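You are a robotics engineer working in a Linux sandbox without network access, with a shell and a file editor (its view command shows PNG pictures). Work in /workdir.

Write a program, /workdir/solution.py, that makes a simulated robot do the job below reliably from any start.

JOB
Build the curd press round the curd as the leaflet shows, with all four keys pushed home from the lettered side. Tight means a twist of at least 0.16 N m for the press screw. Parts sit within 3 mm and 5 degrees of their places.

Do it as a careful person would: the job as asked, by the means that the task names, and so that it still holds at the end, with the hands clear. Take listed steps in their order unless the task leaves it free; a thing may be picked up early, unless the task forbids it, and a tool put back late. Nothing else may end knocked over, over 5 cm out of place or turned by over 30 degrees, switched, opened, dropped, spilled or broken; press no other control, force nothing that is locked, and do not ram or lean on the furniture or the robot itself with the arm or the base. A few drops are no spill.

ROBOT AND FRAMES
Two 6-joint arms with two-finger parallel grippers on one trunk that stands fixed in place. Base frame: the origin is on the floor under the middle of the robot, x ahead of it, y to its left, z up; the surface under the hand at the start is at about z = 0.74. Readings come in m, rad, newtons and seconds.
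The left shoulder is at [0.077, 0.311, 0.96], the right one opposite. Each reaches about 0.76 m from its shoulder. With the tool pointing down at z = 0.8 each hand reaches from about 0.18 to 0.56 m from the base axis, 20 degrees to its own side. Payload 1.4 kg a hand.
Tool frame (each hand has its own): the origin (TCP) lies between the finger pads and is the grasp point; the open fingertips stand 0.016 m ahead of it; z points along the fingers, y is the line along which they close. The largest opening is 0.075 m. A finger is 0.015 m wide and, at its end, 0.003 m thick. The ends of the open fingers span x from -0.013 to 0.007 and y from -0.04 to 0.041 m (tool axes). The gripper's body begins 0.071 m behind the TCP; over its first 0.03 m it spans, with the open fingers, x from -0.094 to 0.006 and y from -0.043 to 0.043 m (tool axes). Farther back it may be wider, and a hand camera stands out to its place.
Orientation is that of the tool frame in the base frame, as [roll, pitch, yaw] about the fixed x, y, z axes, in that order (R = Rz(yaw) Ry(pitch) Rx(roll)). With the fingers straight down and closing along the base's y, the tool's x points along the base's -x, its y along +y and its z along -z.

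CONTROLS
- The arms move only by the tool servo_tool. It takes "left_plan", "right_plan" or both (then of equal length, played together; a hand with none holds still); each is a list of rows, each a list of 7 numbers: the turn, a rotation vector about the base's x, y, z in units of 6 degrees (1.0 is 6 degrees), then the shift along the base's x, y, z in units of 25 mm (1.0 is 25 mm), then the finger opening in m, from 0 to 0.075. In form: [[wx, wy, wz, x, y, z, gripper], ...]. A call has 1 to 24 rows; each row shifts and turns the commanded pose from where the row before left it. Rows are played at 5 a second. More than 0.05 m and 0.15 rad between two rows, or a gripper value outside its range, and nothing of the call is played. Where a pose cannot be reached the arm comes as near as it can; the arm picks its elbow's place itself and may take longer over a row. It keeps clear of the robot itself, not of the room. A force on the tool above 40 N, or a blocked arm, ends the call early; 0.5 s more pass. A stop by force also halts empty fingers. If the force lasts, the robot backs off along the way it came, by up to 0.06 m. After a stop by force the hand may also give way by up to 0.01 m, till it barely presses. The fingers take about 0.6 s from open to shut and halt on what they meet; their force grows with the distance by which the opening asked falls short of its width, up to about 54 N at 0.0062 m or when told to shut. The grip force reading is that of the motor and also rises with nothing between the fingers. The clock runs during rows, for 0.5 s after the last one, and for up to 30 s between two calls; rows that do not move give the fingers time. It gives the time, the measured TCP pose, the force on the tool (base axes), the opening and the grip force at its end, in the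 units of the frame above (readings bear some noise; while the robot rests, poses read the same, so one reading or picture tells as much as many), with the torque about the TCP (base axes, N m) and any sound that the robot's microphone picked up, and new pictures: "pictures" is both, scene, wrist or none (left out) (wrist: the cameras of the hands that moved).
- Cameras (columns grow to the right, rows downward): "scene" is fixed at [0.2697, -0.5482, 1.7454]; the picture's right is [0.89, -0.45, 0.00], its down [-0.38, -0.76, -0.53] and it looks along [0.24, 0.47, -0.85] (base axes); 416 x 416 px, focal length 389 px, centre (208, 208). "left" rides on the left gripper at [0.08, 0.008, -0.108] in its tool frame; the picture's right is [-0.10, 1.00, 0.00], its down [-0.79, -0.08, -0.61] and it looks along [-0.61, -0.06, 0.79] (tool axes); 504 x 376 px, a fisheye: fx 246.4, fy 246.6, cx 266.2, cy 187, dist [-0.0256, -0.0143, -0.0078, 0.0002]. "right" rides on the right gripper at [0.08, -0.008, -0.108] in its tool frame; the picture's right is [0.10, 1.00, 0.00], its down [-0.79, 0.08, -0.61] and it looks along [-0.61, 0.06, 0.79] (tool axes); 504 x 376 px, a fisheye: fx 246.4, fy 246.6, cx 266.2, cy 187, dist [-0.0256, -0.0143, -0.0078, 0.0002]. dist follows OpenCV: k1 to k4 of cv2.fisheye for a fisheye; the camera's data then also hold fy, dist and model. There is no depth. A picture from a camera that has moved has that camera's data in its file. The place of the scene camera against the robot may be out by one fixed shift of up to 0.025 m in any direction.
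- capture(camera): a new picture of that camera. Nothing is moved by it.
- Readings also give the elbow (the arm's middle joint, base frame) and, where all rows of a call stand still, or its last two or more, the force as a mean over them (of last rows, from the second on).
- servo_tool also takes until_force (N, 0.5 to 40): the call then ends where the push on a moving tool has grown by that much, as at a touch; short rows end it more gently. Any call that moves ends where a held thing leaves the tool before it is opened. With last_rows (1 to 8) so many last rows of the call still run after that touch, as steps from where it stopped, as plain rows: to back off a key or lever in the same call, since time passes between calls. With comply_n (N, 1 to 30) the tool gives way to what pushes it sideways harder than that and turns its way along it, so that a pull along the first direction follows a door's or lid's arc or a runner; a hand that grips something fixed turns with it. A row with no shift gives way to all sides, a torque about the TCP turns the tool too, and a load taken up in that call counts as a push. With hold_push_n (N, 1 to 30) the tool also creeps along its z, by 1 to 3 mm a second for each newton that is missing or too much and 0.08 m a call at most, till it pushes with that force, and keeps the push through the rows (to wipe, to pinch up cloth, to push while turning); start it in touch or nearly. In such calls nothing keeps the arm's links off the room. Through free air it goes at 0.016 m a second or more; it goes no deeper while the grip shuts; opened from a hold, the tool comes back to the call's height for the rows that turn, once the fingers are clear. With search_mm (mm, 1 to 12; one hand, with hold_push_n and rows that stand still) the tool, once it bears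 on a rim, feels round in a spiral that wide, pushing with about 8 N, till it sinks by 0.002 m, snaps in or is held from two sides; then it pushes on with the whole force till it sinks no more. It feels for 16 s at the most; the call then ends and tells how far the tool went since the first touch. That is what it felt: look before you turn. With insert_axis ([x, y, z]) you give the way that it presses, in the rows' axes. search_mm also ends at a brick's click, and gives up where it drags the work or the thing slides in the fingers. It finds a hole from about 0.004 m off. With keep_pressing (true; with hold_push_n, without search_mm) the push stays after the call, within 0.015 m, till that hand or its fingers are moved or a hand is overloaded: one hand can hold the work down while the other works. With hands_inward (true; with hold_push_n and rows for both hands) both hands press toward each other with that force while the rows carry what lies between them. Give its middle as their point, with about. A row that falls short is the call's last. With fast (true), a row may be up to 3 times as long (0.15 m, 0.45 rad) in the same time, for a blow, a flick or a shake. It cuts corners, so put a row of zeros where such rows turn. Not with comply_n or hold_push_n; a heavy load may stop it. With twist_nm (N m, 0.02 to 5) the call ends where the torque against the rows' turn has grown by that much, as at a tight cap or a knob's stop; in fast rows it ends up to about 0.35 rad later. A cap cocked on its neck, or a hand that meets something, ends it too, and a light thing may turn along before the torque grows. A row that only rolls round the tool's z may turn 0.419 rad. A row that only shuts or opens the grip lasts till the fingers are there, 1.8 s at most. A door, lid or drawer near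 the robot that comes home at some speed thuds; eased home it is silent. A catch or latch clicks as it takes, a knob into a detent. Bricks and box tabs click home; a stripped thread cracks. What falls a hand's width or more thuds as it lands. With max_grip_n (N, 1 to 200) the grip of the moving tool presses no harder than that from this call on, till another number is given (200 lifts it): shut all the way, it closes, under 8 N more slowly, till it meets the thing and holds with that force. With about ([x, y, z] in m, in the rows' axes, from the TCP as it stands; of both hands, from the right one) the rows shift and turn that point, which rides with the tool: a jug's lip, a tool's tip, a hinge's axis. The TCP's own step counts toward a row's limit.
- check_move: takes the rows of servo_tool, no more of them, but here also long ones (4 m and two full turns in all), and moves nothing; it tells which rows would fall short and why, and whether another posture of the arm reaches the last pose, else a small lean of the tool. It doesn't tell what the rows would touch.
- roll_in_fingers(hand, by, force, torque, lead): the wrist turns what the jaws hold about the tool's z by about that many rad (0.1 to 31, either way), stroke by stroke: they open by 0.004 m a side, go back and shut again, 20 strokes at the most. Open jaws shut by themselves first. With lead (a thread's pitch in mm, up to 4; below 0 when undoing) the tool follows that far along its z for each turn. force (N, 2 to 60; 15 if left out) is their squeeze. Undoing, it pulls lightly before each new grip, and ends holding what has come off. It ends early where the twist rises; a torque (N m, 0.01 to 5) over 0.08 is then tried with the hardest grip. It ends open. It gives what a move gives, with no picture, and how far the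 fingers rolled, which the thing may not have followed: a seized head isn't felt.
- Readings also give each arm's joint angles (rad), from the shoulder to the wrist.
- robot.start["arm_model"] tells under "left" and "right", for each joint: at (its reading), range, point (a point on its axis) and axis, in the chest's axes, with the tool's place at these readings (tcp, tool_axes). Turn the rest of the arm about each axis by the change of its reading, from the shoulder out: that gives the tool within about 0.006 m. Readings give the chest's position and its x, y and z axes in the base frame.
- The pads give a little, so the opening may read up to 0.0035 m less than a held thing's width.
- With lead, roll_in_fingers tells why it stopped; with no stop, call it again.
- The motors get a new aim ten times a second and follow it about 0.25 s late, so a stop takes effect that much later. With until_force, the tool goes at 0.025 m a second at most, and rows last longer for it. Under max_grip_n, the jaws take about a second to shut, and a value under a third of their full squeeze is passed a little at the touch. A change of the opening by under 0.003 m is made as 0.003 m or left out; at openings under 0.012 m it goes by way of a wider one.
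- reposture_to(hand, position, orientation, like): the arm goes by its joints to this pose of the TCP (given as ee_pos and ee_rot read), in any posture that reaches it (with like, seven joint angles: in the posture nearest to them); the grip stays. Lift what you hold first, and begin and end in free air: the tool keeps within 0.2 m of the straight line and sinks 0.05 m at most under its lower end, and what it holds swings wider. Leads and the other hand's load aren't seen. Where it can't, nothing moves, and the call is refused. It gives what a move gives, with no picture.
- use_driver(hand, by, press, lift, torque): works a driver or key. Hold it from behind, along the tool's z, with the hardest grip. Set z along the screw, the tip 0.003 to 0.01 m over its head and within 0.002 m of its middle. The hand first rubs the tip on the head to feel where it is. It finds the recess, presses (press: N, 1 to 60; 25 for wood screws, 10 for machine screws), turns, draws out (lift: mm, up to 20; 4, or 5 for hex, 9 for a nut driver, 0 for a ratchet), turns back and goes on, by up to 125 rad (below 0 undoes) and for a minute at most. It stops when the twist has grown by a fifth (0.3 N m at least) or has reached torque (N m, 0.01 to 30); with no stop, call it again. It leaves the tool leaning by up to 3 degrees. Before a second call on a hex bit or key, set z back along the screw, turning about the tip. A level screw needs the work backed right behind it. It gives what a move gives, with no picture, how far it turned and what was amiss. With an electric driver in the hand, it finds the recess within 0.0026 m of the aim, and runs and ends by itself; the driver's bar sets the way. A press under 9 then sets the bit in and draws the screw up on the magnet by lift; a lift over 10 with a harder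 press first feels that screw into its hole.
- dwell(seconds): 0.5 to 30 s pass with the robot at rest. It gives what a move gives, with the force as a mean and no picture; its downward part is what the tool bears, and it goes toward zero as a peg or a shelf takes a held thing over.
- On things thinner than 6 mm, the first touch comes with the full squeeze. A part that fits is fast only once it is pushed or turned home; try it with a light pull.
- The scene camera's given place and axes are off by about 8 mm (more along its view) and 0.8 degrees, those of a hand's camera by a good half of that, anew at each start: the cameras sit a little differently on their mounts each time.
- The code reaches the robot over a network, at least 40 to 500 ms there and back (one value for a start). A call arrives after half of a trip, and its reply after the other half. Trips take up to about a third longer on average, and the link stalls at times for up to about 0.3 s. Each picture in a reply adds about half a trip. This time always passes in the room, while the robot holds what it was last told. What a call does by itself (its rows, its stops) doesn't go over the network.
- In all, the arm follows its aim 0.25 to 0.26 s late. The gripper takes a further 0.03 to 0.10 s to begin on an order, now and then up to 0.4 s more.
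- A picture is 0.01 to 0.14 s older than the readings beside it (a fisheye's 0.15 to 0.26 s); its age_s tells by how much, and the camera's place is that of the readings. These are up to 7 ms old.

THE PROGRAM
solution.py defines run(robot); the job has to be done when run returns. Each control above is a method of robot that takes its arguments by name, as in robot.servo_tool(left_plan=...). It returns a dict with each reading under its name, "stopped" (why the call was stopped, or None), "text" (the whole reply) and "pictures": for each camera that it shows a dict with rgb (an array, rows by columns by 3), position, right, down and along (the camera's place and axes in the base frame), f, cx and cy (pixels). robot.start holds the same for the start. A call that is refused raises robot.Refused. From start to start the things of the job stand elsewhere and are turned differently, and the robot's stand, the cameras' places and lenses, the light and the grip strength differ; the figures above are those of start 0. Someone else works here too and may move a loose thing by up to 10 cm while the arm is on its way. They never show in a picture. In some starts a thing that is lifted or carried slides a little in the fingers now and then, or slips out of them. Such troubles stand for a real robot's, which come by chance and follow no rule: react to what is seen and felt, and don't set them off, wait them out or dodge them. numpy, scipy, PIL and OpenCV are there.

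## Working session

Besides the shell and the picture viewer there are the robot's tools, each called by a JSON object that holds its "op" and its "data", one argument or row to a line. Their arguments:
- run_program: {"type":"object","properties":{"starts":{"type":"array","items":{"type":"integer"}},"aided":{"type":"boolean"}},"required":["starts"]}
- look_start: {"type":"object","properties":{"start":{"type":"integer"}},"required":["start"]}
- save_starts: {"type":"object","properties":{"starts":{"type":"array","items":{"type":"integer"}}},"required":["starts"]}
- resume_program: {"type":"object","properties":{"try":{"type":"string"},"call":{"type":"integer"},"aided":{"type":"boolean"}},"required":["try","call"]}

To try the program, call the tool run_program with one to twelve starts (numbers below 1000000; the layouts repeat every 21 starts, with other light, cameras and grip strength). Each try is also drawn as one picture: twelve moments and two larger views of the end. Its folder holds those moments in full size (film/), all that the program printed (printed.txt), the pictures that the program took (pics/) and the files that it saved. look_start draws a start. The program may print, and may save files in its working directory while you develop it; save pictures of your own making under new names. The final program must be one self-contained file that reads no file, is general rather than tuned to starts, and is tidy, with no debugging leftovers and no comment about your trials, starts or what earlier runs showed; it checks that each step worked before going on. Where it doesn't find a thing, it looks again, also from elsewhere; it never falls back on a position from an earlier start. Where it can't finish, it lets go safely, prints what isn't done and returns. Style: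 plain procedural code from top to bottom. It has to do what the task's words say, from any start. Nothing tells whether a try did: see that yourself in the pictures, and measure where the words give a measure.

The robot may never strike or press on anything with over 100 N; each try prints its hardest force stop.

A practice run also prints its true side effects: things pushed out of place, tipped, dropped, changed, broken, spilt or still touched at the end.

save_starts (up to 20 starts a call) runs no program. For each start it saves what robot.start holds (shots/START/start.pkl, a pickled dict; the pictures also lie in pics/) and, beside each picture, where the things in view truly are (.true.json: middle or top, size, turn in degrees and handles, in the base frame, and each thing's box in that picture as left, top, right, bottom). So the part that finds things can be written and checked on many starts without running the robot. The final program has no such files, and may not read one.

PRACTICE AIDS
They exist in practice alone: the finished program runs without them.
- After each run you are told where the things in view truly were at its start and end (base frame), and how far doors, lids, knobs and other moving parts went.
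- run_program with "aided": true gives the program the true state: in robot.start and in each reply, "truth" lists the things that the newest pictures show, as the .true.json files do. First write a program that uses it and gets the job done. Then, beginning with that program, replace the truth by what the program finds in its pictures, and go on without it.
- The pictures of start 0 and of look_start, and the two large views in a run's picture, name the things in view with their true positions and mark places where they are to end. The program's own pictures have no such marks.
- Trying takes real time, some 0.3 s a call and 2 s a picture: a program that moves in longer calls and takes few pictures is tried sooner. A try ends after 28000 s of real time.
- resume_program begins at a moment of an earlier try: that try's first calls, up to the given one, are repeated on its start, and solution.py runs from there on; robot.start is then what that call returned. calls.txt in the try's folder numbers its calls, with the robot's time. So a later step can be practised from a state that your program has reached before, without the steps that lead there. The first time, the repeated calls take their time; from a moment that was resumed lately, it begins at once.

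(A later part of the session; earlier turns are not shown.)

```bash
cd /workdir && cat src/i_grasp.py src/j_move.py
```

```text
# ---------------------------------------------------------------- choosing a grasp

PAD_POINT = 10 * MM
OPENING_ROOM = 9 * MM


def pinches(points, axes, width, leans=range(-48, 49, 6), skews=(0,), top=1000, cost=0.0):
    """Tool poses in a part's frame that close along the axes at the points (x, y, z in mm, and a cost), at many leans.

    A skewed tool comes at the part askew, and the part rights itself between the closing fingers.
    """
    axis, point, flip, lean, skew = map(np.array, zip(*itertools.product(axes, points, BOTH, leans, skews)))
    closing, down = axis * flip[:, None], np.where(np.abs(axis[:, 2:]) > 0.9, Y, -Z)
    R = np.stack([np.cross(closing, down), closing, down], -1) @ ry(lean * DEG)
    tool, gripped = (frame(point[:, :3] * MM, axes) @ frame(-PAD_POINT * Z) for axes in (R @ rx(skew * DEG), R))
    bite = top - (carry(tool, [[0, s * width * MM / 2, 16 * MM] for s in BOTH])[..., 2] / MM).max(1)
    cost = cost + point[:, 3] + np.abs(skew) / 15 + np.maximum(8 - bite, 0) / 8
    return tuple(column[bite > 3] for column in (tool, gripped, np.full(len(R), width * MM), cost))


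def grasp_table(*groups):
    tool, gripped, width, cost = map(np.concatenate, zip(*groups))
    return SimpleNamespace(tool=tool, gripped=gripped, width=width, cost=cost)


def some_of(table, rows):
    return SimpleNamespace(**{name: column[rows] for name, column in vars(table).items()})


ALL_ROUND = rz(np.arange(12) * np.pi / 12) @ Y
SKEWS = range(-24, 25, 6)
STEEP = range(-78, 79, 6)
KEY_GRASPS = grasp_table(pinches([(0, y, z, abs(y + 11) / 20 + (z - 2) / 10) for y in (-11, -15, -19) for z in (2, 4, 6)], [X], 16, STEEP))
GRASPS = {
    "base": grasp_table(pinches([(x, 0, -4, abs(x) / 15) for x in (0, -12, 12)], [Y], 60.4, skews=(0, -8, 8))),
    "plate": grasp_table(pinches([(x, 0, z, abs(x) / 40) for x in (0, -15, 15, -30, 30) for z in (9, 10.5, 12)], [Y], 57, skews=SKEWS, top=11)),
    "curd": grasp_table(pinches([(x, 0, z, abs(x) / 12 + (z - 20) / 20) for x in (0, -8, 8) for z in (20, 28)], [Y], 54, skews=SKEWS, top=40)),
    "side board": grasp_table(pinches([(x, 0, z, abs(x) / 50 + abs(z - 68) / 30) for x in (0, -25, 25) for z in (64, 68, 70, 72)], [Y], 14, skews=SKEWS, top=74)),
    "end board": grasp_table(pinches([(0, y, z, abs(y) / 25 + abs(z - 56) / 30) for y in (0, -12, 12) for z in (52, 56, 58, 60)], [X], 10, skews=SKEWS, top=62)),
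    "follower": grasp_table(pinches([(0, 0, 22, 0), (0, 0, 26, 0.3)], ALL_ROUND, 32)),
    "pad": grasp_table(pinches([(0, 0, z, (z - 15) / 6) for z in (15, 17, 19)], ALL_ROUND, 18, STEEP),
                       pinches([(0, 4, z, 0.3) for z in (12, 16)], [X], 18, STEEP), pinches([(0, y, 9.5, 0.5) for y in (2, 4.5)], [Z], 19, range(108, 253, 6))),
    "upright": grasp_table(pinches([(0, 0, z, abs(z - 100) / 100) for z in (70, 85, 100, 115, 125)], [Y], 26, range(-90, 91, 3))),
    "long key": KEY_GRASPS,
    "short key": KEY_GRASPS,
    "beam": grasp_table(pinches([(x, 0, z, abs(x) / 50 + (z - 11) / 40) for x in (0, -20, 20, -40, 40) for z in (11, 15, 19)], [Y], 40, skews=SKEWS, top=22)),
    "screw": grasp_table(pinches([(0, 0, 57, 0)], [Y], 14), pinches([(0, 0, 55, 0)], [X], 56, STEEP, cost=0.2))}


def opening_for(width):
    return min(width + OPENING_ROOM, WIDE)


def rate_poses(arm, T, width, solids, rated):
    """Lower the marks in rated by how cramped the arm is with the tool at T; minus infinity where it cannot be there."""
    live = np.isfinite(rated)
    marks = np.full(rated.shape, -np.inf)
    for size in np.unique(width):
        some = live & (width == size)
        q = posture(arm, T[some])
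        free = leeway(q)
        room = np.full(len(q), -1.0)
        room[free > 0.03] = arm_room(arm, q[free > 0.03], opening_for(size), solids)
        marks[some] = np.where(room > -1 * MM, -np.maximum(5 * np.maximum(0.2 - free, 0), np.maximum(1 - room / (5 * MM), 0) ** 2), -np.inf)
    return np.minimum(rated, marks)


def ways_out(T):
    """Three directions in which the hand may leave a pose: backward, slanting and upward."""
    return np.array([unit(-T[..., :3, 2] * (1 - share) + Z * share) for share in (0, 0.5, 1)])


def rate_visit(arm, T, width, solids, rated):
    """Rate tool poses that the open hand has to get to or leave, for each of its ways out."""
    rated = rate_poses(arm, T, width, solids, rated)
    marks = np.array([rated - 0.02 * i for i in range(3)])
    for (i, way), distance in itertools.product(enumerate(ways_out(T)), (15 * MM, 45 * MM)):
        marks[i] = rate_poses(arm, shifted(T, way * distance), width, solids, marks[i])
    return marks


def rate_pick(arm, table, T, solids, way=Z):
    """Marks for taking a thing that lies at T with each grasp, and drawing it out along way."""
    tools = T @ table.tool
    marks = rate_poses(arm, shifted(tools, 25 * MM * way), table.width, [], np.where(tools[..., 2, 2] < -0.3, 0.0, -np.inf))
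    return rate_visit(arm, tools, table.width, solids, marks) - table.cost / 2 - 0.3 * (1 + tools[..., 2, 2])


def rate_place(arm, table, T, before, solids):
    """Marks for bringing a thing by way of the poses before to T with each grasp, and leaving it there."""
    tools = T @ table.gripped
    marks = np.zeros(tools.shape[:-2])
    for U in before:
        marks = rate_poses(arm, U @ table.gripped, table.width, solids, marks)
    return rate_visit(arm, tools, table.width, solids, marks) - table.cost / 2 - 0.3 * (1 + tools[..., 2, 2])


def seat_for(thing, on, place, R, way=-Z, depth=5, lead=(0, 0, 0), slant=(0, 0, 0), shoves=(), rest=0, cost=0.0):
    """A place (mm) for a part on another (None: the room): how it is turned, and the way and depth that it goes in.

    With a lead, the part is offered that far aside and slanted by so many degrees, so that one corner, its toe,
    goes in first; the shoves (N), one after the other, take the toe into the seat's corner.
    With a rest, the hand lets go so many mm short of the place and then pokes the part home.
    """
    local, aside = frame((np.array(place) - rest * way) * MM, R), np.array(lead) * MM
    corners = carry(local, corners_of(thing.form.boxes).reshape(-1, 3))
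    front = corners[corners @ way > (corners @ way).max() - 0.5 * MM]
    middle, half = (front.max(0) + front.min(0)) / 2, np.ptp(front, axis=0) / 2
    return Node(on=on, local=local, way=way, depth=(depth - rest) * MM, rest=rest * MM, cost=cost, aside=aside,
                slant=np.sign(aside) * slant * DEG, shoves=[-np.sign(aside) * shove for shove in shoves],
                toe=carry(inv(local), middle - np.sign(aside) * half), foot=carry(inv(local), middle), sole=carry(inv(local), front))


def moved_seat(seat, by):
    """The seat as if it lay elsewhere; its mouth moves only sideways."""
    return Node(**{**vars(seat), "local": shifted(seat.local, by), "depth": seat.depth + by @ seat.way})


def seat_pose(seat):
    return pose_of(seat.on) @ seat.local


def seat_way(seat):
    return pose_of(seat.on)[:3, :3] @ seat.way


def entry_pose(seat, deep, aside=0.0, slanted=0.0):
    """The pose of a part whose toe has gone deep past the seat's mouth, with shares of the seat's lead and slant."""
    local = pivot(carry(seat.local, seat.toe), np.cross(seat.way, seat.slant * slanted)) @ seat.local
    return pose_of(seat.on) @ shifted(local, seat.way * (deep - seat.depth) + seat.aside * aside)


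def misfit(thing, seat):
    """How far a part is short of its seat, how far beside its line, and how much it is turned from it."""
    T, home, way = pose_of(thing), seat_pose(seat), seat_way(seat)
    off = carry(home, seat.foot) - carry(T, seat.foot)
    angle = np.arccos(min(1.0, abs(T[:3, 2] @ home[:3, 2]))) if thing.name in ("pad", "screw") else norm(gap(T, home)[:3])
    return off @ way, norm(off - way * (off @ way)), angle


def sunk(thing, seat, point):
    """How far a point of a part's sole has gone past the mouth of its seat."""
    return seat.depth - (carry(seat_pose(seat), point) - carry(pose_of(thing), point)) @ seat_way(seat)


def engaged(thing, seat):
    """Whether a part is already some way into a seat."""
    short, beside, angle = misfit(thing, seat)
    return seat.on is not None and short < seat.depth - 6 * MM and beside < 3 * MM and angle < 8 * DEG


def rate_seat(arm, thing, table, seat, solids):
    before = [pose_of(thing)] if engaged(thing, seat) else [entry_pose(seat, -15 * MM, 1, 1), entry_pose(seat, 0, 1, 1), entry_pose(seat, seat.depth / 2)]
    return rate_place(arm, table, seat_pose(seat), before, solids).max(0) - seat.cost


def free_spots(thing, solids):
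    """Poses in which a thing could be put down on the level, clear of everything else."""
    form, spots = thing.form, []
    rng = np.random.default_rng(0)
    for R, _, _ in thing.kind.rests:
        corners = corners_of(form.boxes).reshape(-1, 3) @ R.T
        if form is not SCREW or R is not FLAT:
            places = rng.uniform([0.34, -0.45, 0], [0.56, 0.45, 0], (600, 3)) - corners[:, 2].min() * Z
            spots.append(frame(places, rz(rng.uniform(0, 2 * np.pi, 600)) @ R))
    spots = np.concatenate(spots)
    points = carry(spots, form.points[::max(1, len(form.points) // 60)])
    heights = np.array([ground((points + 6 * MM * way).reshape(-1, 3)).reshape(points.shape[:2]) for way in (X, -X, Y, -Y)])
    level = (np.ptp(heights, axis=(0, 2)) == 0) & (points[..., 0].min(1) > 0.3)
    lifts = heights[0, :, :1] * Z
    clear = clearance(points + lifts[:, None] + 14 * MM * Z, 0, solids) > 12 * MM
    return shifted(spots, lifts)[level & clear][:120]


def plan_move(thing, seats):
    """The best arm and grasp to take a thing to one of the seats; else to a free spot, to take it anew there."""
    table, solids = GRASPS[thing.name], obstacles(thing)
    if thing.parent in job.arms:
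        arms, picks = [thing.parent], [np.zeros(1)]
        first = grasp_table((inv(thing.local)[None], inv(thing.local)[None], [thing.parent.grip_width], [0.0]))
    else:
        arms, first = job.arms, table
        picks = [rate_pick(arm, table, pose_of(thing), solids, -seat_way(thing.seat) if thing.seat else Z).max(0) for arm in arms]
    options = [(-np.inf, None, 0, None)]
    for (arm, pick), seat in itertools.product(zip(arms, picks), seats):
        rows = np.flatnonzero(np.isfinite(pick))
        if len(rows):
            marks = pick[rows] + rate_seat(arm, thing, some_of(first, rows), seat, solids)
            options.append((marks.max(), arm, rows[marks.argmax()], seat))
    if max(option[0] for option in options) < -1.3 - min((seat.cost for seat in seats), default=0):
        spots = free_spots(thing, solids)
        onward = np.full(len(spots), -6.0)
        for arm in job.arms if seats else ():
            place = np.max([rate_seat(arm, thing, table, seat, solids) for seat in seats], 0)
            rows = best_rows(place)
            onward = np.maximum(onward, (rate_pick(arm, some_of(table, rows), spots[:, None], solids).max(0) + place[rows]).max(1, initial=-np.inf))
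        for arm, pick in zip(arms, picks):
            rows = best_rows(pick)
            marks = rate_place(arm, some_of(first, rows), spots[:, None], [shifted(spots[:, None], 20 * MM * Z)], solids).max(0)
            marks += pick[rows] + onward[:, None] - 0.5
            if marks.size:
                k, i = np.unravel_index(marks.argmax(), marks.shape)
                options.append((marks[k, i], arm, rows[i], seat_for(thing, None, spots[k, :3, 3] / MM, spots[k, :3, :3])))
    mark, arm, row, seat = max(options, key=lambda option: option[0])
    if arm is None:
        raise Trouble(f"no hand can take the {thing.name} to its place")
    return SimpleNamespace(mark=mark, arm=arm, grasp=some_of(first, [row]), seat=seat)


def best_rows(marks, count=30):
    """The best few grasps, and a spread of the others that are possible."""
    order = np.argsort(-marks)[:np.isfinite(marks).sum()]
    return np.unique(np.r_[order[:count // 2], order[:len(order) // 2 + 1:max(1, len(order) // count)]])


FINGERTIPS = np.array([(x, s * y, z) for x, y, z in ((-6.3, 1.5, 14.2), (7.5, 2, 16.3), (8, 6.3, -12.7), (-41, 2, -26)) for s in BOTH]) * MM
KEY_END = -22 * MM * Y


def plan_poke(key, seat):
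    """The arm, and its tool's pose when the key is home, for pushing the key with shut fingertips while the camera sees it from the side."""
    way, end = seat_way(seat), carry(seat_pose(seat), KEY_END)
    swing, lean, roll = np.array(list(itertools.product(range(-45, 46, 15), range(15, 66, 10), range(-180, 180, 15)))).T
    R = aim(np.arctan2(way[1], way[0]) / DEG + swing, lean, roll)
    shares = np.exp((way @ R) @ FINGERTIPS.T / (1.5 * MM))
    tips = shares @ FINGERTIPS / shares.sum(1, keepdims=True)
    tools, options = frame(end, R) @ frame(-tips), []
    for arm in job.arms:
        marks = np.where(tips[:, 2] > 13.5 * MM, 0.0, -np.inf)
        for back in np.linspace(-4 * MM, misfit(key, seat)[0] + 15 * MM, 3):
            marks = rate_poses(arm, shifted(tools, -back * way), np.full(len(R), -OPENING_ROOM), obstacles(key), marks)
        marks -= (unit(carry(tools, arm.camera.local[:3, 3]) - end - 25 * MM * way) @ way) ** 2 + 0.3 * (1 - way @ R[:, :, 2].T)
        options.append((marks.max(), arm, tools[marks.argmax()]))
    mark, arm, T = max(options, key=lambda option: option[0])
    if not np.isfinite(mark):
        raise Trouble(f"no hand can push the {key.name} home")
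    return arm, T


# ---------------------------------------------------------------- moving the soft arms

ROW_UNITS = np.repeat([6 * DEG, 25 * MM], 3)
WEIGHTS = {"base": 13.0, "plate": 0.3, "curd": 1.9, "side board": 0.9, "end board": 0.3, "follower": 0.4, "pad": 0.4,
           "upright": 0.7, "long key": 0.1, "beam": 1.4, "short key": 0.1, "screw": 0.8}


def give(arm, q, force, point):
    """How far the joints yield when the tool exerts a force at a point of its own frame."""
    axes, points, T = chain(arm.side, q)
    return (np.cross(axes, carry(T, point)[..., None, :] - points) * force[..., None, :]).sum(-1) / JOINT_STIFFNESS


def burden(arm, q):
    """How far the joints yield to the weight of what the hand holds."""
    if arm.held is None:
        return 0 * q
    return give(arm, q, WEIGHTS[arm.held.name] * Z, carry(arm.held.local, middle_of(arm.held.form)))


def lose(thing, why):
    thing.lost = True
    raise Trouble(why)


def send(arm, commands, **options):
    """Have the robot play commanded postures, one a row, and see that the hand still has what it held."""
    T = chain(arm.side, np.vstack([arm.command, commands]))[2]
    steps = gap(T[:-1], T[1:])
    parts = np.maximum(norm(steps[:, :3]) / 0.149, norm(steps[:, 3:]) / 0.049).astype(int) + 1
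    rows = [[*map(float, step / ROW_UNITS), float(arm.opening)] for step in np.repeat(steps / parts[:, None], parts, 0)]
    for first in range(0, len(rows), 24):
        reply = job.robot.servo_tool(**{arm.name + "_plan": rows[first:first + 24]}, **options)
        arm.command = None if reply["stopped"] else commands[-1]
        if reply["stopped"]:
            break
    take_readings(reply)
    thing = arm.held
    if thing is not None and (arm.width < 0.55 * arm.grip_width - 1 * MM or "left the tool" in (reply["stopped"] or "")):
        arm.held = thing.seat = None
        lay(thing, pose_of(thing))
        lose(thing, f"the {thing.name} slipped out of the fingers")
    if reply["stopped"]:
        raise Trouble(f"the {arm.name} arm was stopped: {reply['stopped']}")


def drive(arm, postures, efforts, **options):
    """Command postures, the first being the present one, so that the joints get there with the efforts in spite of their sticking."""
    wanted, commands = postures + efforts, []
    arm.slack = np.clip((arm.command - wanted[0]) / JOINT_STICKING, -1, 1)
    for q, step in zip(wanted[1:], np.diff(wanted, axis=0)):
        arm.slack = np.clip(arm.slack + step / 0.0008, -1, 1)
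        commands.append(q + arm.slack * JOINT_STICKING)
    send(arm, commands + commands[-1:], **options)


def follow(arm, path, pace=1.0):
    """Go through free air along postures, starting and stopping gently; a part of the miss at the end is put down to the command."""
    T = chain(arm.side, path)[2]
    steps = gap(T[:-1], T[1:])
    along = np.r_[0, np.cumsum(np.maximum(norm(steps[:, :3]) / 0.14, norm(steps[:, 3:]) / 0.042) / pace + 1e-9)]
    marks = np.linspace(0, along[-1], int(along[-1] / 20) + 2)
    for start, end in zip(marks, marks[1:]):
        ramp = np.arange(1, int(end - start) + 4)
        speeds = np.minimum(np.minimum(ramp, ramp[::-1]), 3)
        ticks = start + (end - start) * np.cumsum(speeds) / speeds.sum()
        postures = np.vstack([arm.q, np.column_stack([np.interp(ticks, along, joint) for joint in path.T])])
        drive(arm, postures, burden(arm, postures))
        miss = norm(tool_at(arm, arm.q)[:3, 3] - tool_at(arm, postures[-1])[:3, 3])
        meant, reached, commanded = chain(arm.side, np.array([postures[-1], arm.q, arm.command]))[2]
        corrected = joints_for(arm.side, nudged(commanded, np.clip(miss / (8 * MM), 0.25, 0.9) * gap(meant, reached)))
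        arm.command = corrected if np.isfinite(corrected).all() else arm.q
        if miss > 20 * MM:
            raise Trouble(f"the {arm.name} arm is held up")


def reachable(arm, T):
    q = posture(arm, T)
    if leeway(q).min() < -0.02:
        raise Trouble(f"the {arm.name} arm cannot reach far enough")
    return q


def glide(arm, T, pace=0.35):
    """Take the tool straight to T."""
    reachable(arm, T)
    path = posture(arm, between(pose_of(arm), T, 12))
    follow(arm, path[np.isfinite(path).all(1)], pace)


def land(arm, T):
    """glide, and again while the tool has come to rest too far off."""
    for _ in range(4):
        glide(arm, T)
        if norm((pose_of(arm) - T)[:3, 3]) < 1.8 * MM:
            return


def set_fingers(arm, opening, **options):
    arm.opening = opening
    send(arm, [arm.command], **options)


def rest_pose(arm):
    return frame([0.29, 0.45 * arm.side, 1.0], aim(20 * arm.side, 5))


def go_along(arm, path, opening):
    if path is None:
        raise Trouble(f"the {arm.name} arm finds no free way")
    arm.opening = opening
    follow(arm, path, 1.0 if arm.held is None else 0.75)


def park(arm):
    """Send an arm to its rest; if the other one bars the way, that goes to its own rest first."""
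    def way_home(arm):
        return route(arm, reachable(arm, rest_pose(arm)), arm.width)

    other, path = other_arm(arm), way_home(arm)
    if path is None:
        go_along(other, way_home(other), other.opening)
        path = way_home(arm)
    go_along(arm, path, arm.opening)


def make_way(arm, postures):
    """Send the other arm to its rest if it is near where this one is going."""
    other = other_arm(arm)
    if arm_room(arm, postures, WIDE, arm_solids(other, other.q, other.width), load_of(arm), floor=0).min() < 35 * MM:
        park(other)


def travel(arm, T, opening=None):
    """Take the tool to T round all that is in the way."""
    goal, opening = reachable(arm, T), arm.opening if opening is None else opening
    make_way(arm, goal[None])
    path = route(arm, goal, max(opening, arm.width))
    if path is None:
        park(other_arm(arm))
        path = route(arm, goal, max(opening, arm.width))
    if path is None:
        park(arm)
        path = route(arm, goal, max(opening, arm.width))
    go_along(arm, path, opening)


# ---------------------------------------------------------------- looking

def vantages():
    """Camera poses all round the origin that have it in a part of the picture which the fingers leave free."""
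    bearing, height, distance, roll, aside = np.array(list(itertools.product(
        range(0, 360, 20), (22, 35, 48, 62, 78), (0.17, 0.22, 0.29), range(-90, 91, 30), (-30, 0, 30)))).T
    sight = rz(bearing * DEG) @ ry(-(90 + height) * DEG) @ rz(-90 * DEG)
    return frame(-sight[:, :, 2] * distance[:, None], sight @ rz(roll * DEG) @ rx(-18 * DEG) @ ry(aside * DEG))


VANTAGES = vantages()


def best_view(arm, points, slant, screens=()):
    """The cost and the tool pose of the best look at points; slant gives the cost of each direction to look from."""
    cameras = shifted(VANTAGES, points.mean(0))
    tools = cameras @ inv(arm.camera.local)
    q, solids = posture(arm, tools), obstacles()
    live = leeway(q) > 0.08
    offsets = VANTAGES[live, :3, 3]
    cost = norm(offsets) / 0.15 + slant(unit(offsets)) + 0.12 * norm(q[live] - arm.q) + 2 * np.maximum(0.25 - leeway(q[live]), 0)
    eyes, which = np.unique(cameras[live, :3, 3].round(5), axis=0, return_inverse=True)
    starts, ends, hidden = np.repeat(eyes, len(points), 0), np.tile(points, (len(eyes), 1)), False
    for form, T in solids + list(screens):
        hidden = hidden | hidden_by(form.boxes, carry(inv(T), starts), carry(inv(T), ends), -1 * MM)
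    cost += 4 * np.reshape(hidden, (len(eyes), len(points))).mean(1)[which.ravel()]
    order = np.argsort(cost)
    for some in np.split(order, range(60, len(order), 60)):
        free = (arm_room(arm, q[live][some], WIDE, solids) > 19 * MM) & (arm_room(arm, q[live][some], WIDE, screens, floor=0) > 45 * MM)
        if free.any():
            return cost[some[free.argmax()]], tools[live][some[free.argmax()]]
    return np.inf, None


def watch(arm, points, slant, screens):
    """Take an arm's camera to the best look at points that it can get to while the other arm stays where it is."""
    _, T = best_view(arm, points, slant, screens)
    path = None if T is None else route(arm, posture(arm, T), WIDE)
    if path is not None:
        go_along(arm, path, WIDE)


def look(arm, *things):
    """Take a picture and learn from it where the things are; which of them it showed."""
    age_wobble(other_arm(arm))
    take_view(arm, job.robot.capture(camera=arm.name)["pictures"][arm.name])
    get_bearings(arm.view)
    return [thing for thing in things if is_known(thing) and track(arm.view, thing)]


def slide_of(thing, turns, shifts):
    """The covariance of a held thing's turning about the finger pads and sliding between them."""
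    M = lever(thing.local[:3, 3] - PAD_POINT * Z)
    return M @ spread(turns, shifts) @ M.T


def track(view, thing):
    """observe, allowing for the thing having slid in the fingers or been nudged if the picture fits that clearly better."""
    found = sighting(view, thing)
    if (found.score < 0.8 or found.strain > 20) and found.length > 30 and thing not in (*job.trays, *job.built):
        kept = job.covariance.copy()
        if thing.parent in job.arms:
            loosen(thing, slide_of(thing, [1, 7, 1], [5, 0.7, 5]))
        else:
            loosen(thing, spread(4, 4) if thing.seat and thing.seat.on else spread([1, 1, 5], [6, 6, 1.5]))
        other = sighting(view, thing)
        ample = thing is not job.base or (other.score > 0.65 and other.length > 400)
        if other.score - 0.004 * other.strain > found.score - 0.004 * found.strain + 0.1 and credible(other) and ample:
            found = other
        else:
            job.covariance = kept
    if credible(found):
        learn(*found.lesson)
    return credible(found)


def lookouts(arm):
    return [frame([x, y * arm.side, z], aim(yaw * arm.side, lean))
            for x, y, z, yaw, lean in ((0.42, 0.15, 1.0, -40, 20), (0.36, 0.33, 0.99, 0, 5), (0.48, 0.35, 0.98, 5, 25))]


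def view_from(arm, T):
    travel(arm, T, WIDE if arm.held is None else None)
    look(arm, *(thing for thing in (*job.trays, job.base) if not thing.lost))
    return keep_view(arm)


def seek(thing):
    """Search for a thing: from above the side of the table where it last was, then from above the other."""
    last = frame([0.42, 0.33 * thing.side, TRAY]) if thing.local is None else pose_of(thing)
    for arm in sorted(job.arms, key=lambda arm: (arm.held is not None, -arm.side * last[1, 3])):
        views = []
        for T in sorted(lookouts(arm), key=lambda T: norm(T[:2, 3] - last[:2, 3])):
            views.append(view_from(arm, T))
            if find(thing, views, side_region(arm, inner=-0.15), 0.55 if len(views) < 3 else 0.37):
                if thing is job.base and thing.local[:3, 0] @ last[:3, 0] < 0:
                    thing.local = thing.local @ frame(R=rz(np.pi))
                return
    raise Trouble(f"the {thing.name} is nowhere to be seen")
```

```bash
cd /workdir && cat src/k_skills.py src/l_screw.py 
```

```text
# ---------------------------------------------------------------- taking and putting

TRIES = 10
ENTRIES = 5
GRIP_FORCES = {"curd": 3.5}
SQUASHES = {"curd": 10 * MM}


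def way_out(arm, T, width, thing):
    marks = rate_visit(arm, T[None], np.array([width]), obstacles(thing), np.zeros(1))[:, 0]
    return ways_out(T)[marks.argmax()]


def take(arm, thing, grasp):
    """Close the hand on a thing, looking at it twice on the way."""
    tool, width = grasp.tool[0], grasp.width[0]
    planned = pose_of(thing) @ tool
    way = way_out(arm, planned, width, thing)
    make_way(arm, reachable(arm, planned)[None])
    travel(arm, shifted(planned, 45 * MM * way), opening_for(width))
    if thing.seat is None:
        loosen(thing, spread([0.3, 0.3, 1], [1, 1, 0.3]))
    for back, move in ((18 * MM, glide), (0, land)):
        if not look(arm, thing) and thing.parent not in (job.base, *job.built):
            glide(arm, shifted(planned, 45 * MM * way))
            lose(thing, f"the {thing.name} is not where it was")
        if norm(gap(planned, pose_of(thing) @ tool) * [0.05, 0.05, 0.05, 1, 1, 1]) > 12 * MM:
            raise Trouble(f"the {thing.name} lies otherwise than was thought")
        move(arm, shifted(pose_of(thing) @ tool, back * way))
    set_fingers(arm, 0, max_grip_n=GRIP_FORCES.get(thing.name, 200))
    if not -SQUASHES.get(thing.name, 4.5 * MM) < arm.width - width < 2.5 * MM:
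        set_fingers(arm, opening_for(width))
        glide(arm, shifted(planned, 45 * MM * way))
        lose(thing, f"the fingers missed the {thing.name}")
    error = gap(np.eye(4), inv(pose_of(arm)) @ pose_of(thing) @ tool)
    attach(thing, arm, nudged(np.eye(4), error * [0, 1, 0, 1, 0, 1]) @ inv(grasp.gripped[0]), np.zeros((6, 6)))
    loosen(thing, slide_of(thing, [0.7, 2, 0.7], [1.5, 0.4, 1.5]))
    if thing.name == "follower":
        loosen(thing, spread([0, 0, 3], 0, thing.local))
    arm.held, arm.grip_width = thing, width


def lift(arm):
    """Draw the held thing out of its seat or up from where it lies."""
    thing = arm.held
    seat, thing.seat = thing.seat, None
    out = -seat_way(seat) * max(seat.depth - misfit(thing, seat)[0] + 10 * MM, 25 * MM) if seat else 25 * MM * Z
    glide(arm, shifted(pose_of(arm), out))
    inspect(arm, thing, None)


def inspect(arm, thing, seat):
    """Look at a part, and with both cameras if it has to fit a seat on another; whether it showed.

    The squeezed curd has no true outline, so it is not looked for while it is held.
    """
    if arm.held is thing:
        loosen(thing, slide_of(thing, [0.03, 0.4, 0.03], [0.3, 0.02, 0.3]))
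    sought = [] if arm.held is thing and thing.name in SQUASHES else [thing]
    if seat is None or seat.on is None:
        return bool(sought and look(arm, thing))
    seen = look(arm, job.base, *job.built, *sought) + look(other_arm(arm), job.base, *job.built, *sought)
    if job.base not in seen:
        lose(job.base, "the base is not where it was")
    return thing in seen


def station_watcher(arm, seat):
    """Bring the other hand's camera to where it sees the held part go in, from a different side."""
    thing, watcher = arm.held, other_arm(arm)
    inward = (thing.form.points - seat.foot) @ (seat.local[:3, :3].T @ seat.way)
    showing = min(0, misfit(thing, seat)[0] - seat.depth)
    rim = thing.form.points[(inward < showing + 1 * MM) & (inward > showing - (20 if seat.way[2] else 50) * MM)]
    points = carry(pose_of(thing), rim[::max(1, len(rim) // 24)])
    own, closing = unit(pose_of(arm.camera)[:3, 3] - points.mean(0)), pose_of(arm)[:3, 1]
    home = seat_pose(seat) @ inv(thing.local)
    postures = [arm.q, posture(arm, home), posture(arm, shifted(home, 45 * MM * way_out(arm, home, arm.width, thing)))]
    screens = [part for q in postures if np.isfinite(q).all() for part in arm_solids(arm, q, opening_for(arm.width))]
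    watch(watcher, points, lambda ways: (ways @ own) ** 2 + 2 * (1 - np.abs(ways @ closing)) + np.abs(ways[:, 2] - 0.55), screens)


def bear(arm, point, *stages):
    """Move the held part through stages, each a pose for it, a force that it exerts at a point and a number of rows."""
    point = carry(arm.held.local, point)
    postures, efforts = [arm.q], [arm.command - arm.slack * JOINT_STICKING - arm.q]
    for T, force, rows in stages:
        q = reachable(arm, T @ inv(arm.held.local))
        postures.extend(np.linspace(postures[-1], q, rows + 1)[1:])
        efforts.extend(np.linspace(efforts[-1], give(arm, q, force * np.ones(3), point) + burden(arm, q), rows + 1)[1:])
    drive(arm, np.array(postures), np.array(efforts))


def line_up(arm, seat):
    """Hold the part just before the mouth of its seat."""
    thing = arm.held
    for _ in range(3):
        glide(arm, entry_pose(seat, -5 * MM, 1, 1) @ inv(thing.local))
        if seat.on is None:
            return
        inspect(arm, thing, seat)
        if norm(carry(pose_of(thing), seat.toe) - carry(entry_pose(seat, -5 * MM, 1, 1), seat.toe)) < 3.5 * MM:
            return


def enter(arm, seat):
    """Set the part's toe into the mouth of its seat, shove it into the corner and right it there; whether it stayed in."""
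    thing, way, aside = arm.held, seat_way(seat), np.abs(np.sign(seat.aside))
    bear(arm, seat.toe, (entry_pose(seat, min(seat.depth, 4 * MM), 1, 1), 0, 5))
    for shove in seat.shoves:
        slanted, aside = aside, aside * (shove == 0)
        force, deep = pose_of(seat.on)[:3, :3] @ shove, sunk(thing, seat, seat.toe)
        bear(arm, seat.toe, (entry_pose(seat, deep, aside, slanted), 2 * way + force, 7),
             (entry_pose(seat, min(seat.depth, deep + 4 * MM), aside, slanted), way + 0.45 * force, 4))
        deep = sunk(thing, seat, seat.toe)
        overshoot = (carry(pose_of(thing), seat.toe) - carry(seat_pose(seat), seat.toe)) @ unit(force)
        if deep < (2.5 if aside.any() else 0.8) * MM or overshoot > 7.5 * MM:
            return False
        if not aside.any():
            bear(arm, seat.foot, (entry_pose(seat, deep), 2.5 * way + 0.8 * force, 7), (entry_pose(seat, min(seat.depth, deep + 4 * MM)), 1.5 * way, 5))
    return True


def push(arm, seat):
    """Push the held part along its seat till it is home, wriggling it where it sticks; how deep it has got."""
    thing, way, stalls = arm.held, seat_way(seat), 0
    deep = sunk(thing, seat, seat.foot)
    while deep < seat.depth - 2 * MM and stalls < (3 if deep > 3 * MM else 2):
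        ahead = entry_pose(seat, min(seat.depth, deep + (12 if deep > 8 * MM else 7) * MM))
        turns = [pose_of(seat.on)[:3, :3] @ np.roll(seat.way, k) * s * 1.5 * DEG for k in range(3) for s in BOTH if stalls]
        wriggles = [(pivot(carry(ahead, seat.foot), vector) @ ahead, 1.5 * stalls * way, 3) for vector in turns]
        bear(arm, seat.foot, *wriggles, (ahead, 1.5 * stalls * way, 4))
        deep, before = sunk(thing, seat, seat.foot), deep
        stalls = stalls + 1 if deep < before + 3 * MM else 0
    return deep


def rest_in(arm, seat, deep):
    """Press the held part lightly down, and let the seat take its weight."""
    weight, down = WEIGHTS[arm.held.name] * -Z, seat.way[2] * Z
    bear(arm, seat.foot, (entry_pose(seat, min(seat.depth, deep + 2 * MM)), weight + 1.5 * down, 4),
         (entry_pose(seat, min(seat.depth, deep + 1 * MM)), weight + 0.7 * down, 2))


def is_in(thing, seat):
    """Whether a part is so far in its seat that it stays there when it is let go."""
    short, beside, angle = misfit(thing, seat)
    deep = min(seat.depth - short, 16 * MM)
    return deep >= min(0.55 * seat.depth, 16 * MM) and beside < 2.5 * MM + 0.3 * deep and angle < 8 * DEG


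def agreement(thing, T):
    """How well the newest pictures of both hands show a part at T."""
    fits = []
    for arm in job.arms:
        arm.view.pose = pose_of(arm.camera)
        fits.append(fit(arm.view, thing.form, T, firmness(0.7, 0.5), in_the_way(thing, arm.view), (1.5, 1.0, 0.7)))
    return sum(found.score * found.length for found in fits) / (sum(found.length for found in fits) + 20)


def sits(thing, seat):
    """Whether a part that was let go sits in its seat, as far as the pictures tell."""
    short, beside, angle = misfit(thing, seat)
    if seat.on is None:
        return beside < 15 * MM and angle < 7 * DEG
    if seat.rest or thing.form is SCREW:
        return is_in(thing, seat)
    if seat.depth - sunk(thing, seat, seat.sole).min() > 1.9 * MM or beside > 2 * MM or angle > 3 * DEG:
        margin = np.interp(abs(short) + beside, [5 * MM, 15 * MM], [-0.02, 0.08])
        if agreement(thing, seat_pose(seat)) < max(0.45, agreement(thing, pose_of(thing)) + margin):
            return False
    attach(thing, seat.on, seat.local, spread(1, 1.2 if thing.name in SQUASHES else 0.5))
    for arm in job.arms:
        observe(arm.view, thing)
    return True


def leave(arm, seat):
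    """Count the held part as lying in its seat."""
    thing, arm.held = arm.held, None
    attach(thing, seat.on, inv(pose_of(seat.on)) @ pose_of(thing), spread(1.2, 1 + np.abs(seat.way)))
    if seat.on is None:
        lay(thing, thing.local, 1.5, 1.5)


def release(arm, seat):
    """Open the hand and draw it back."""
    way = way_out(arm, pose_of(arm), arm.grip_width, arm.held)
    leave(arm, seat)
    set_fingers(arm, opening_for(arm.grip_width))
    glide(arm, shifted(pose_of(arm), 45 * MM * way))


def insert(arm, seat):
    """Work the held part into a seat; after a miss it is drawn back and aimed a little differently."""
    thing = arm.held
    for attempt in range(ENTRIES):
        across = np.roll(seat.way, 1) * np.cos(2.4 * attempt) + np.roll(seat.way, 2) * np.sin(2.4 * attempt)
        aimed = moved_seat(seat, across * max(0, attempt - 1) * 0.7 * MM)
        inside_already = attempt == 0 and engaged(thing, seat)
        if not inside_already:
            line_up(arm, aimed)
        if inside_already or enter(arm, aimed):
            rest_in(arm, aimed, push(arm, aimed))
            if seat.on is None:
                return
            shake(thing, seat)
            inspect(arm, thing, seat)
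            if is_in(thing, seat):
                return
        out = max(0, sunk(thing, seat, seat.sole).max()) + 5 * MM
        bear(arm, seat.foot, (shifted(pose_of(thing), -out * seat_way(seat)), 0, 4 + int(out / (5 * MM))))
        shake(thing, seat)
    lose(job.base, f"the {thing.name} did not go in")


def shake(thing, seat):
    """Allow for what pushing may have moved: the press, the part that has the seat, and a part in the fingers."""
    loosen(job.base, spread([0, 0, 0.1], [0.3, 0.3, 0]) if seat.way[2] else spread([0, 0, 0.5], [1, 1, 0]))
    if seat.on is not job.base:
        loosen(seat.on, spread(0.4, 0.4))
    if thing.parent in job.arms:
        loosen(thing, slide_of(thing, [0.3, 1.5, 0.3], [0.7, 0.1, 0.7]))


def put(arm, seat):
    """Bring the held part into a seat, let go of it and see that it sits there."""
    thing = arm.held
    if not engaged(thing, seat):
        if thing.seat and engaged(thing, thing.seat):
            lift(arm)
        make_way(arm, reachable(arm, seat_pose(seat) @ inv(thing.local))[None])
        travel(arm, entry_pose(seat, -15 * MM, 1, 1) @ inv(thing.local))
    thing.seat = seat
    if seat.on is not None:
        station_watcher(arm, seat)
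    inspect(arm, thing, seat)
    insert(arm, seat)
    release(arm, seat)
    if not inspect(arm, thing, seat) and seat.on is None:
        lose(thing, f"the {thing.name} is not where it was put")
    if not sits(thing, seat):
        thing.seat = moved_seat(seat, np.zeros(3))
        raise Trouble(f"the {thing.name} has not stayed in its place")


def poke(key):
    """Push a key that is part of the way in right home with shut fingertips, harder each time that it is seen to be short."""
    seat = moved_seat(key.seat, key.seat.way * key.seat.rest)
    arm, T = plan_poke(key, seat)
    hold = inv(T) @ seat_pose(seat)
    make_way(arm, reachable(arm, T)[None])
    travel(arm, shifted(T, -seat_way(seat) * (misfit(key, seat)[0] + 15 * MM)), 0)
    inspect(arm, key, seat)
    for force in (3, 4.5, 6):
        attach(key, arm, hold, np.zeros((6, 6)))
        arm.held, arm.grip_width = key, 0
        try:
            bear(arm, seat.foot, (entry_pose(seat, min(seat.depth, push(arm, seat))), force * seat_way(seat), 6))
        finally:
            leave(arm, seat)
        felt = misfit(key, seat)[0]
        key.local = shifted(seat.local, -seat.way * max(0, felt))
        glide(arm, entry_pose(seat, seat.depth - felt - 15 * MM) @ inv(hold))
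        shake(key, seat)
        if not inspect(arm, key, seat) and felt < -9 * MM:
            lose(key, f"the {key.name} is not in its hole")
        if misfit(key, seat)[0] < 1.2 * MM:
            break
    if not sits(key, seat):
        raise Trouble(f"the {key.name} has not gone home")


def advance(thing, seats):
    """Take a part one move on toward one of its seats; whether it is home."""
    for part in (job.base, thing):
        if part.lost:
            seek(part)
    if thing.seat in seats and thing.seat.rest and thing.parent not in job.arms:
        poke(thing)
        return True
    plan = plan_move(thing, seats)
    if plan.arm.held is None:
        take(plan.arm, thing, plan.grasp)
        if not engaged(thing, plan.seat):
            lift(plan.arm)
            plan = plan_move(thing, seats)
    put(plan.arm, plan.seat)
    return plan.seat in seats and not plan.seat.rest


def persist(failure, step, *arguments):
    """Repeat a step till it tells that it is done."""
    for _ in range(TRIES):
        try:
            if step(*arguments):
                return
        except Trouble as trouble:
            print(f"Trying again: {trouble}")
    raise Trouble(failure)


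def install(thing, seats):
    """Get a part into one of its seats, whatever it takes: searching, taking it anew, trying again."""
    persist(f"the {thing.name} could not be put in its place", advance, thing, seats)
    if thing is not job.base:
        job.built.append(thing)


# ---------------------------------------------------------------- turning the screw

HANDLE = 58 * MM * Z
FORK = 16 * MM
PLAY = 15 * DEG


def fork_pose(screw, R):
    return frame(carry(pose_of(screw), HANDLE), R) @ frame(-PAD_POINT * Z)


def plan_strokes(screw, drop):
    """The arm, and its tool's orientation at the start of a stroke, that leave most room to roll half a turn round the handle."""
    options, solids = [], obstacles(screw)
    for arm, lean, swing in itertools.product(job.arms, range(10, 36, 5), (-20, 0, 20)):
        outward = pose_of(screw)[:3, 3] - pose_of(arm.parent)[:3, 3]
        R = aim(np.arctan2(outward[1], outward[0]) / DEG + swing, lean) @ rz(np.arange(-140, 141, 10) * DEG)
        q = posture(arm, np.array([shifted(fork_pose(screw, R), height * Z) for height in (10 * MM, -drop)]))
        free = leeway(q).min(0)
        marks = np.full(len(R), -np.inf)
        marks[free > 0.02] = np.minimum(free[free > 0.02] / 0.15, 1) + np.minimum(arm_room(arm, q[1, free > 0.02], WIDE, solids) / (5 * MM), 1)
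        options += [(marks[k:k + 21].min() - lean / 30, arm, R[k]) for k in range(len(R) - 20)]
    mark, arm, R = max(options, key=lambda option: option[0])
    if not np.isfinite(mark):
        raise Trouble("no hand can turn the screw")
    return arm, R


def handle_roll(screw, R):
    """The roll from R, within half a turn, at which the fingers lie along the screw's handle."""
    along = R.T @ pose_of(screw)[:3, 0]
    return wrap(np.arctan2(along[1], along[0]) - 80 * DEG, np.pi) + 80 * DEG


def twist_on(arm):
    """The torque about the downward axis that the tool exerts, from how far the joints lag."""
    torques = (arm.command - arm.slack * JOINT_STICKING - arm.q) * JOINT_STIFFNESS
    J = joint_jacobian(arm.side, arm.q)
    basis = J.T @ np.eye(6)[:, 2:] / (JOINT_STIFFNESS * (JOINT_STICKING + 0.002))[:, None]
    return -np.linalg.lstsq(basis, torques / (JOINT_STIFFNESS * (JOINT_STICKING + 0.002)), rcond=None)[0][0]


def roll_of(arm, R):
    """How far the tool is rolled from R."""
    return wrap(yaw_of(R.T @ pose_of(arm)[:3, :3]) - np.pi / 2) + np.pi / 2


def roll(arm, screw, R, end, opening, **options):
    """Set the fingers and roll the tool about the handle; whether it got there.

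    The robot stops a call when the loose fingers come off the handle; then the roll is taken up again.
    """
    for _ in range(12):
        start, arm.opening = roll_of(arm, R), opening
        angles = np.r_[[start] * 3 * (abs(opening - arm.width) > 5 * MM), np.linspace(start, end, int(abs(end - start) / 0.145) + 2)[1:]]
        postures = np.vstack([arm.q, reachable(arm, fork_pose(screw, R @ rz(angles)))])
        try:
            drive(arm, postures, 0 * postures, **options)
            return True
        except Trouble as trouble:
            if "left the tool" not in str(trouble):
                return False
    return False


def tighten(screw):
    def height():
        return (inv(pose_of(job.base)) @ pose_of(screw))[2, 3] - 90 * MM

    arm, R = plan_strokes(screw, height() + 4 * MM)
    T = fork_pose(screw, R @ rz(handle_roll(screw, R)))
    make_way(arm, reachable(arm, T)[None])
    travel(arm, shifted(T, 35 * MM * Z), 40 * MM)
    screens = [part for q in posture(arm, fork_pose(screw, R @ rz(np.arange(0, 3.6, 0.5)))) for part in arm_solids(arm, q, WIDE)]
    watch(other_arm(arm), carry(pose_of(screw), SCREW.points[::20]), lambda ways: 2 * np.abs(ways[:, 2] - 0.3), screens)
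    inspect(arm, screw, screw.seat)
    start = handle_roll(screw, R)
    land(arm, fork_pose(screw, R @ rz(start)))
    for _ in range(20):
        twist = 0
        while twist < 0.22 and roll_of(arm, R) < np.pi:
            end = min(roll_of(arm, R) + (2 * np.pi if height() > 4 * MM else 20 * DEG), np.pi + PLAY)
            twist = twist_on(arm) if roll(arm, screw, R, end, FORK, twist_nm=0.3) else 0.3
        turned = max(roll_of(arm, R) - PLAY - start, 0)
        screw.local = screw.local @ frame(-turned / (2 * np.pi) * 4 * MM * Z, rz(-turned))
        loosen(screw, spread([0.3, 0.3, 8], [0.2, 0.2, 1]))
        roll(arm, screw, R, roll_of(arm, R) - PLAY, FORK)
        if twist >= 0.22:
            break
        roll(arm, screw, R, 0, WIDE)
        inspect(arm, screw, screw.seat)
        start = handle_roll(screw, R)
        if height() < -7 * MM:
            break
        if abs(start) > 8 * DEG:
            roll(arm, screw, R, start, WIDE)
    roll(arm, screw, R, roll_of(arm, R), 40 * MM)
    inspect(arm, screw, screw.seat)
    glide(arm, shifted(pose_of(arm), 30 * MM * Z))
```

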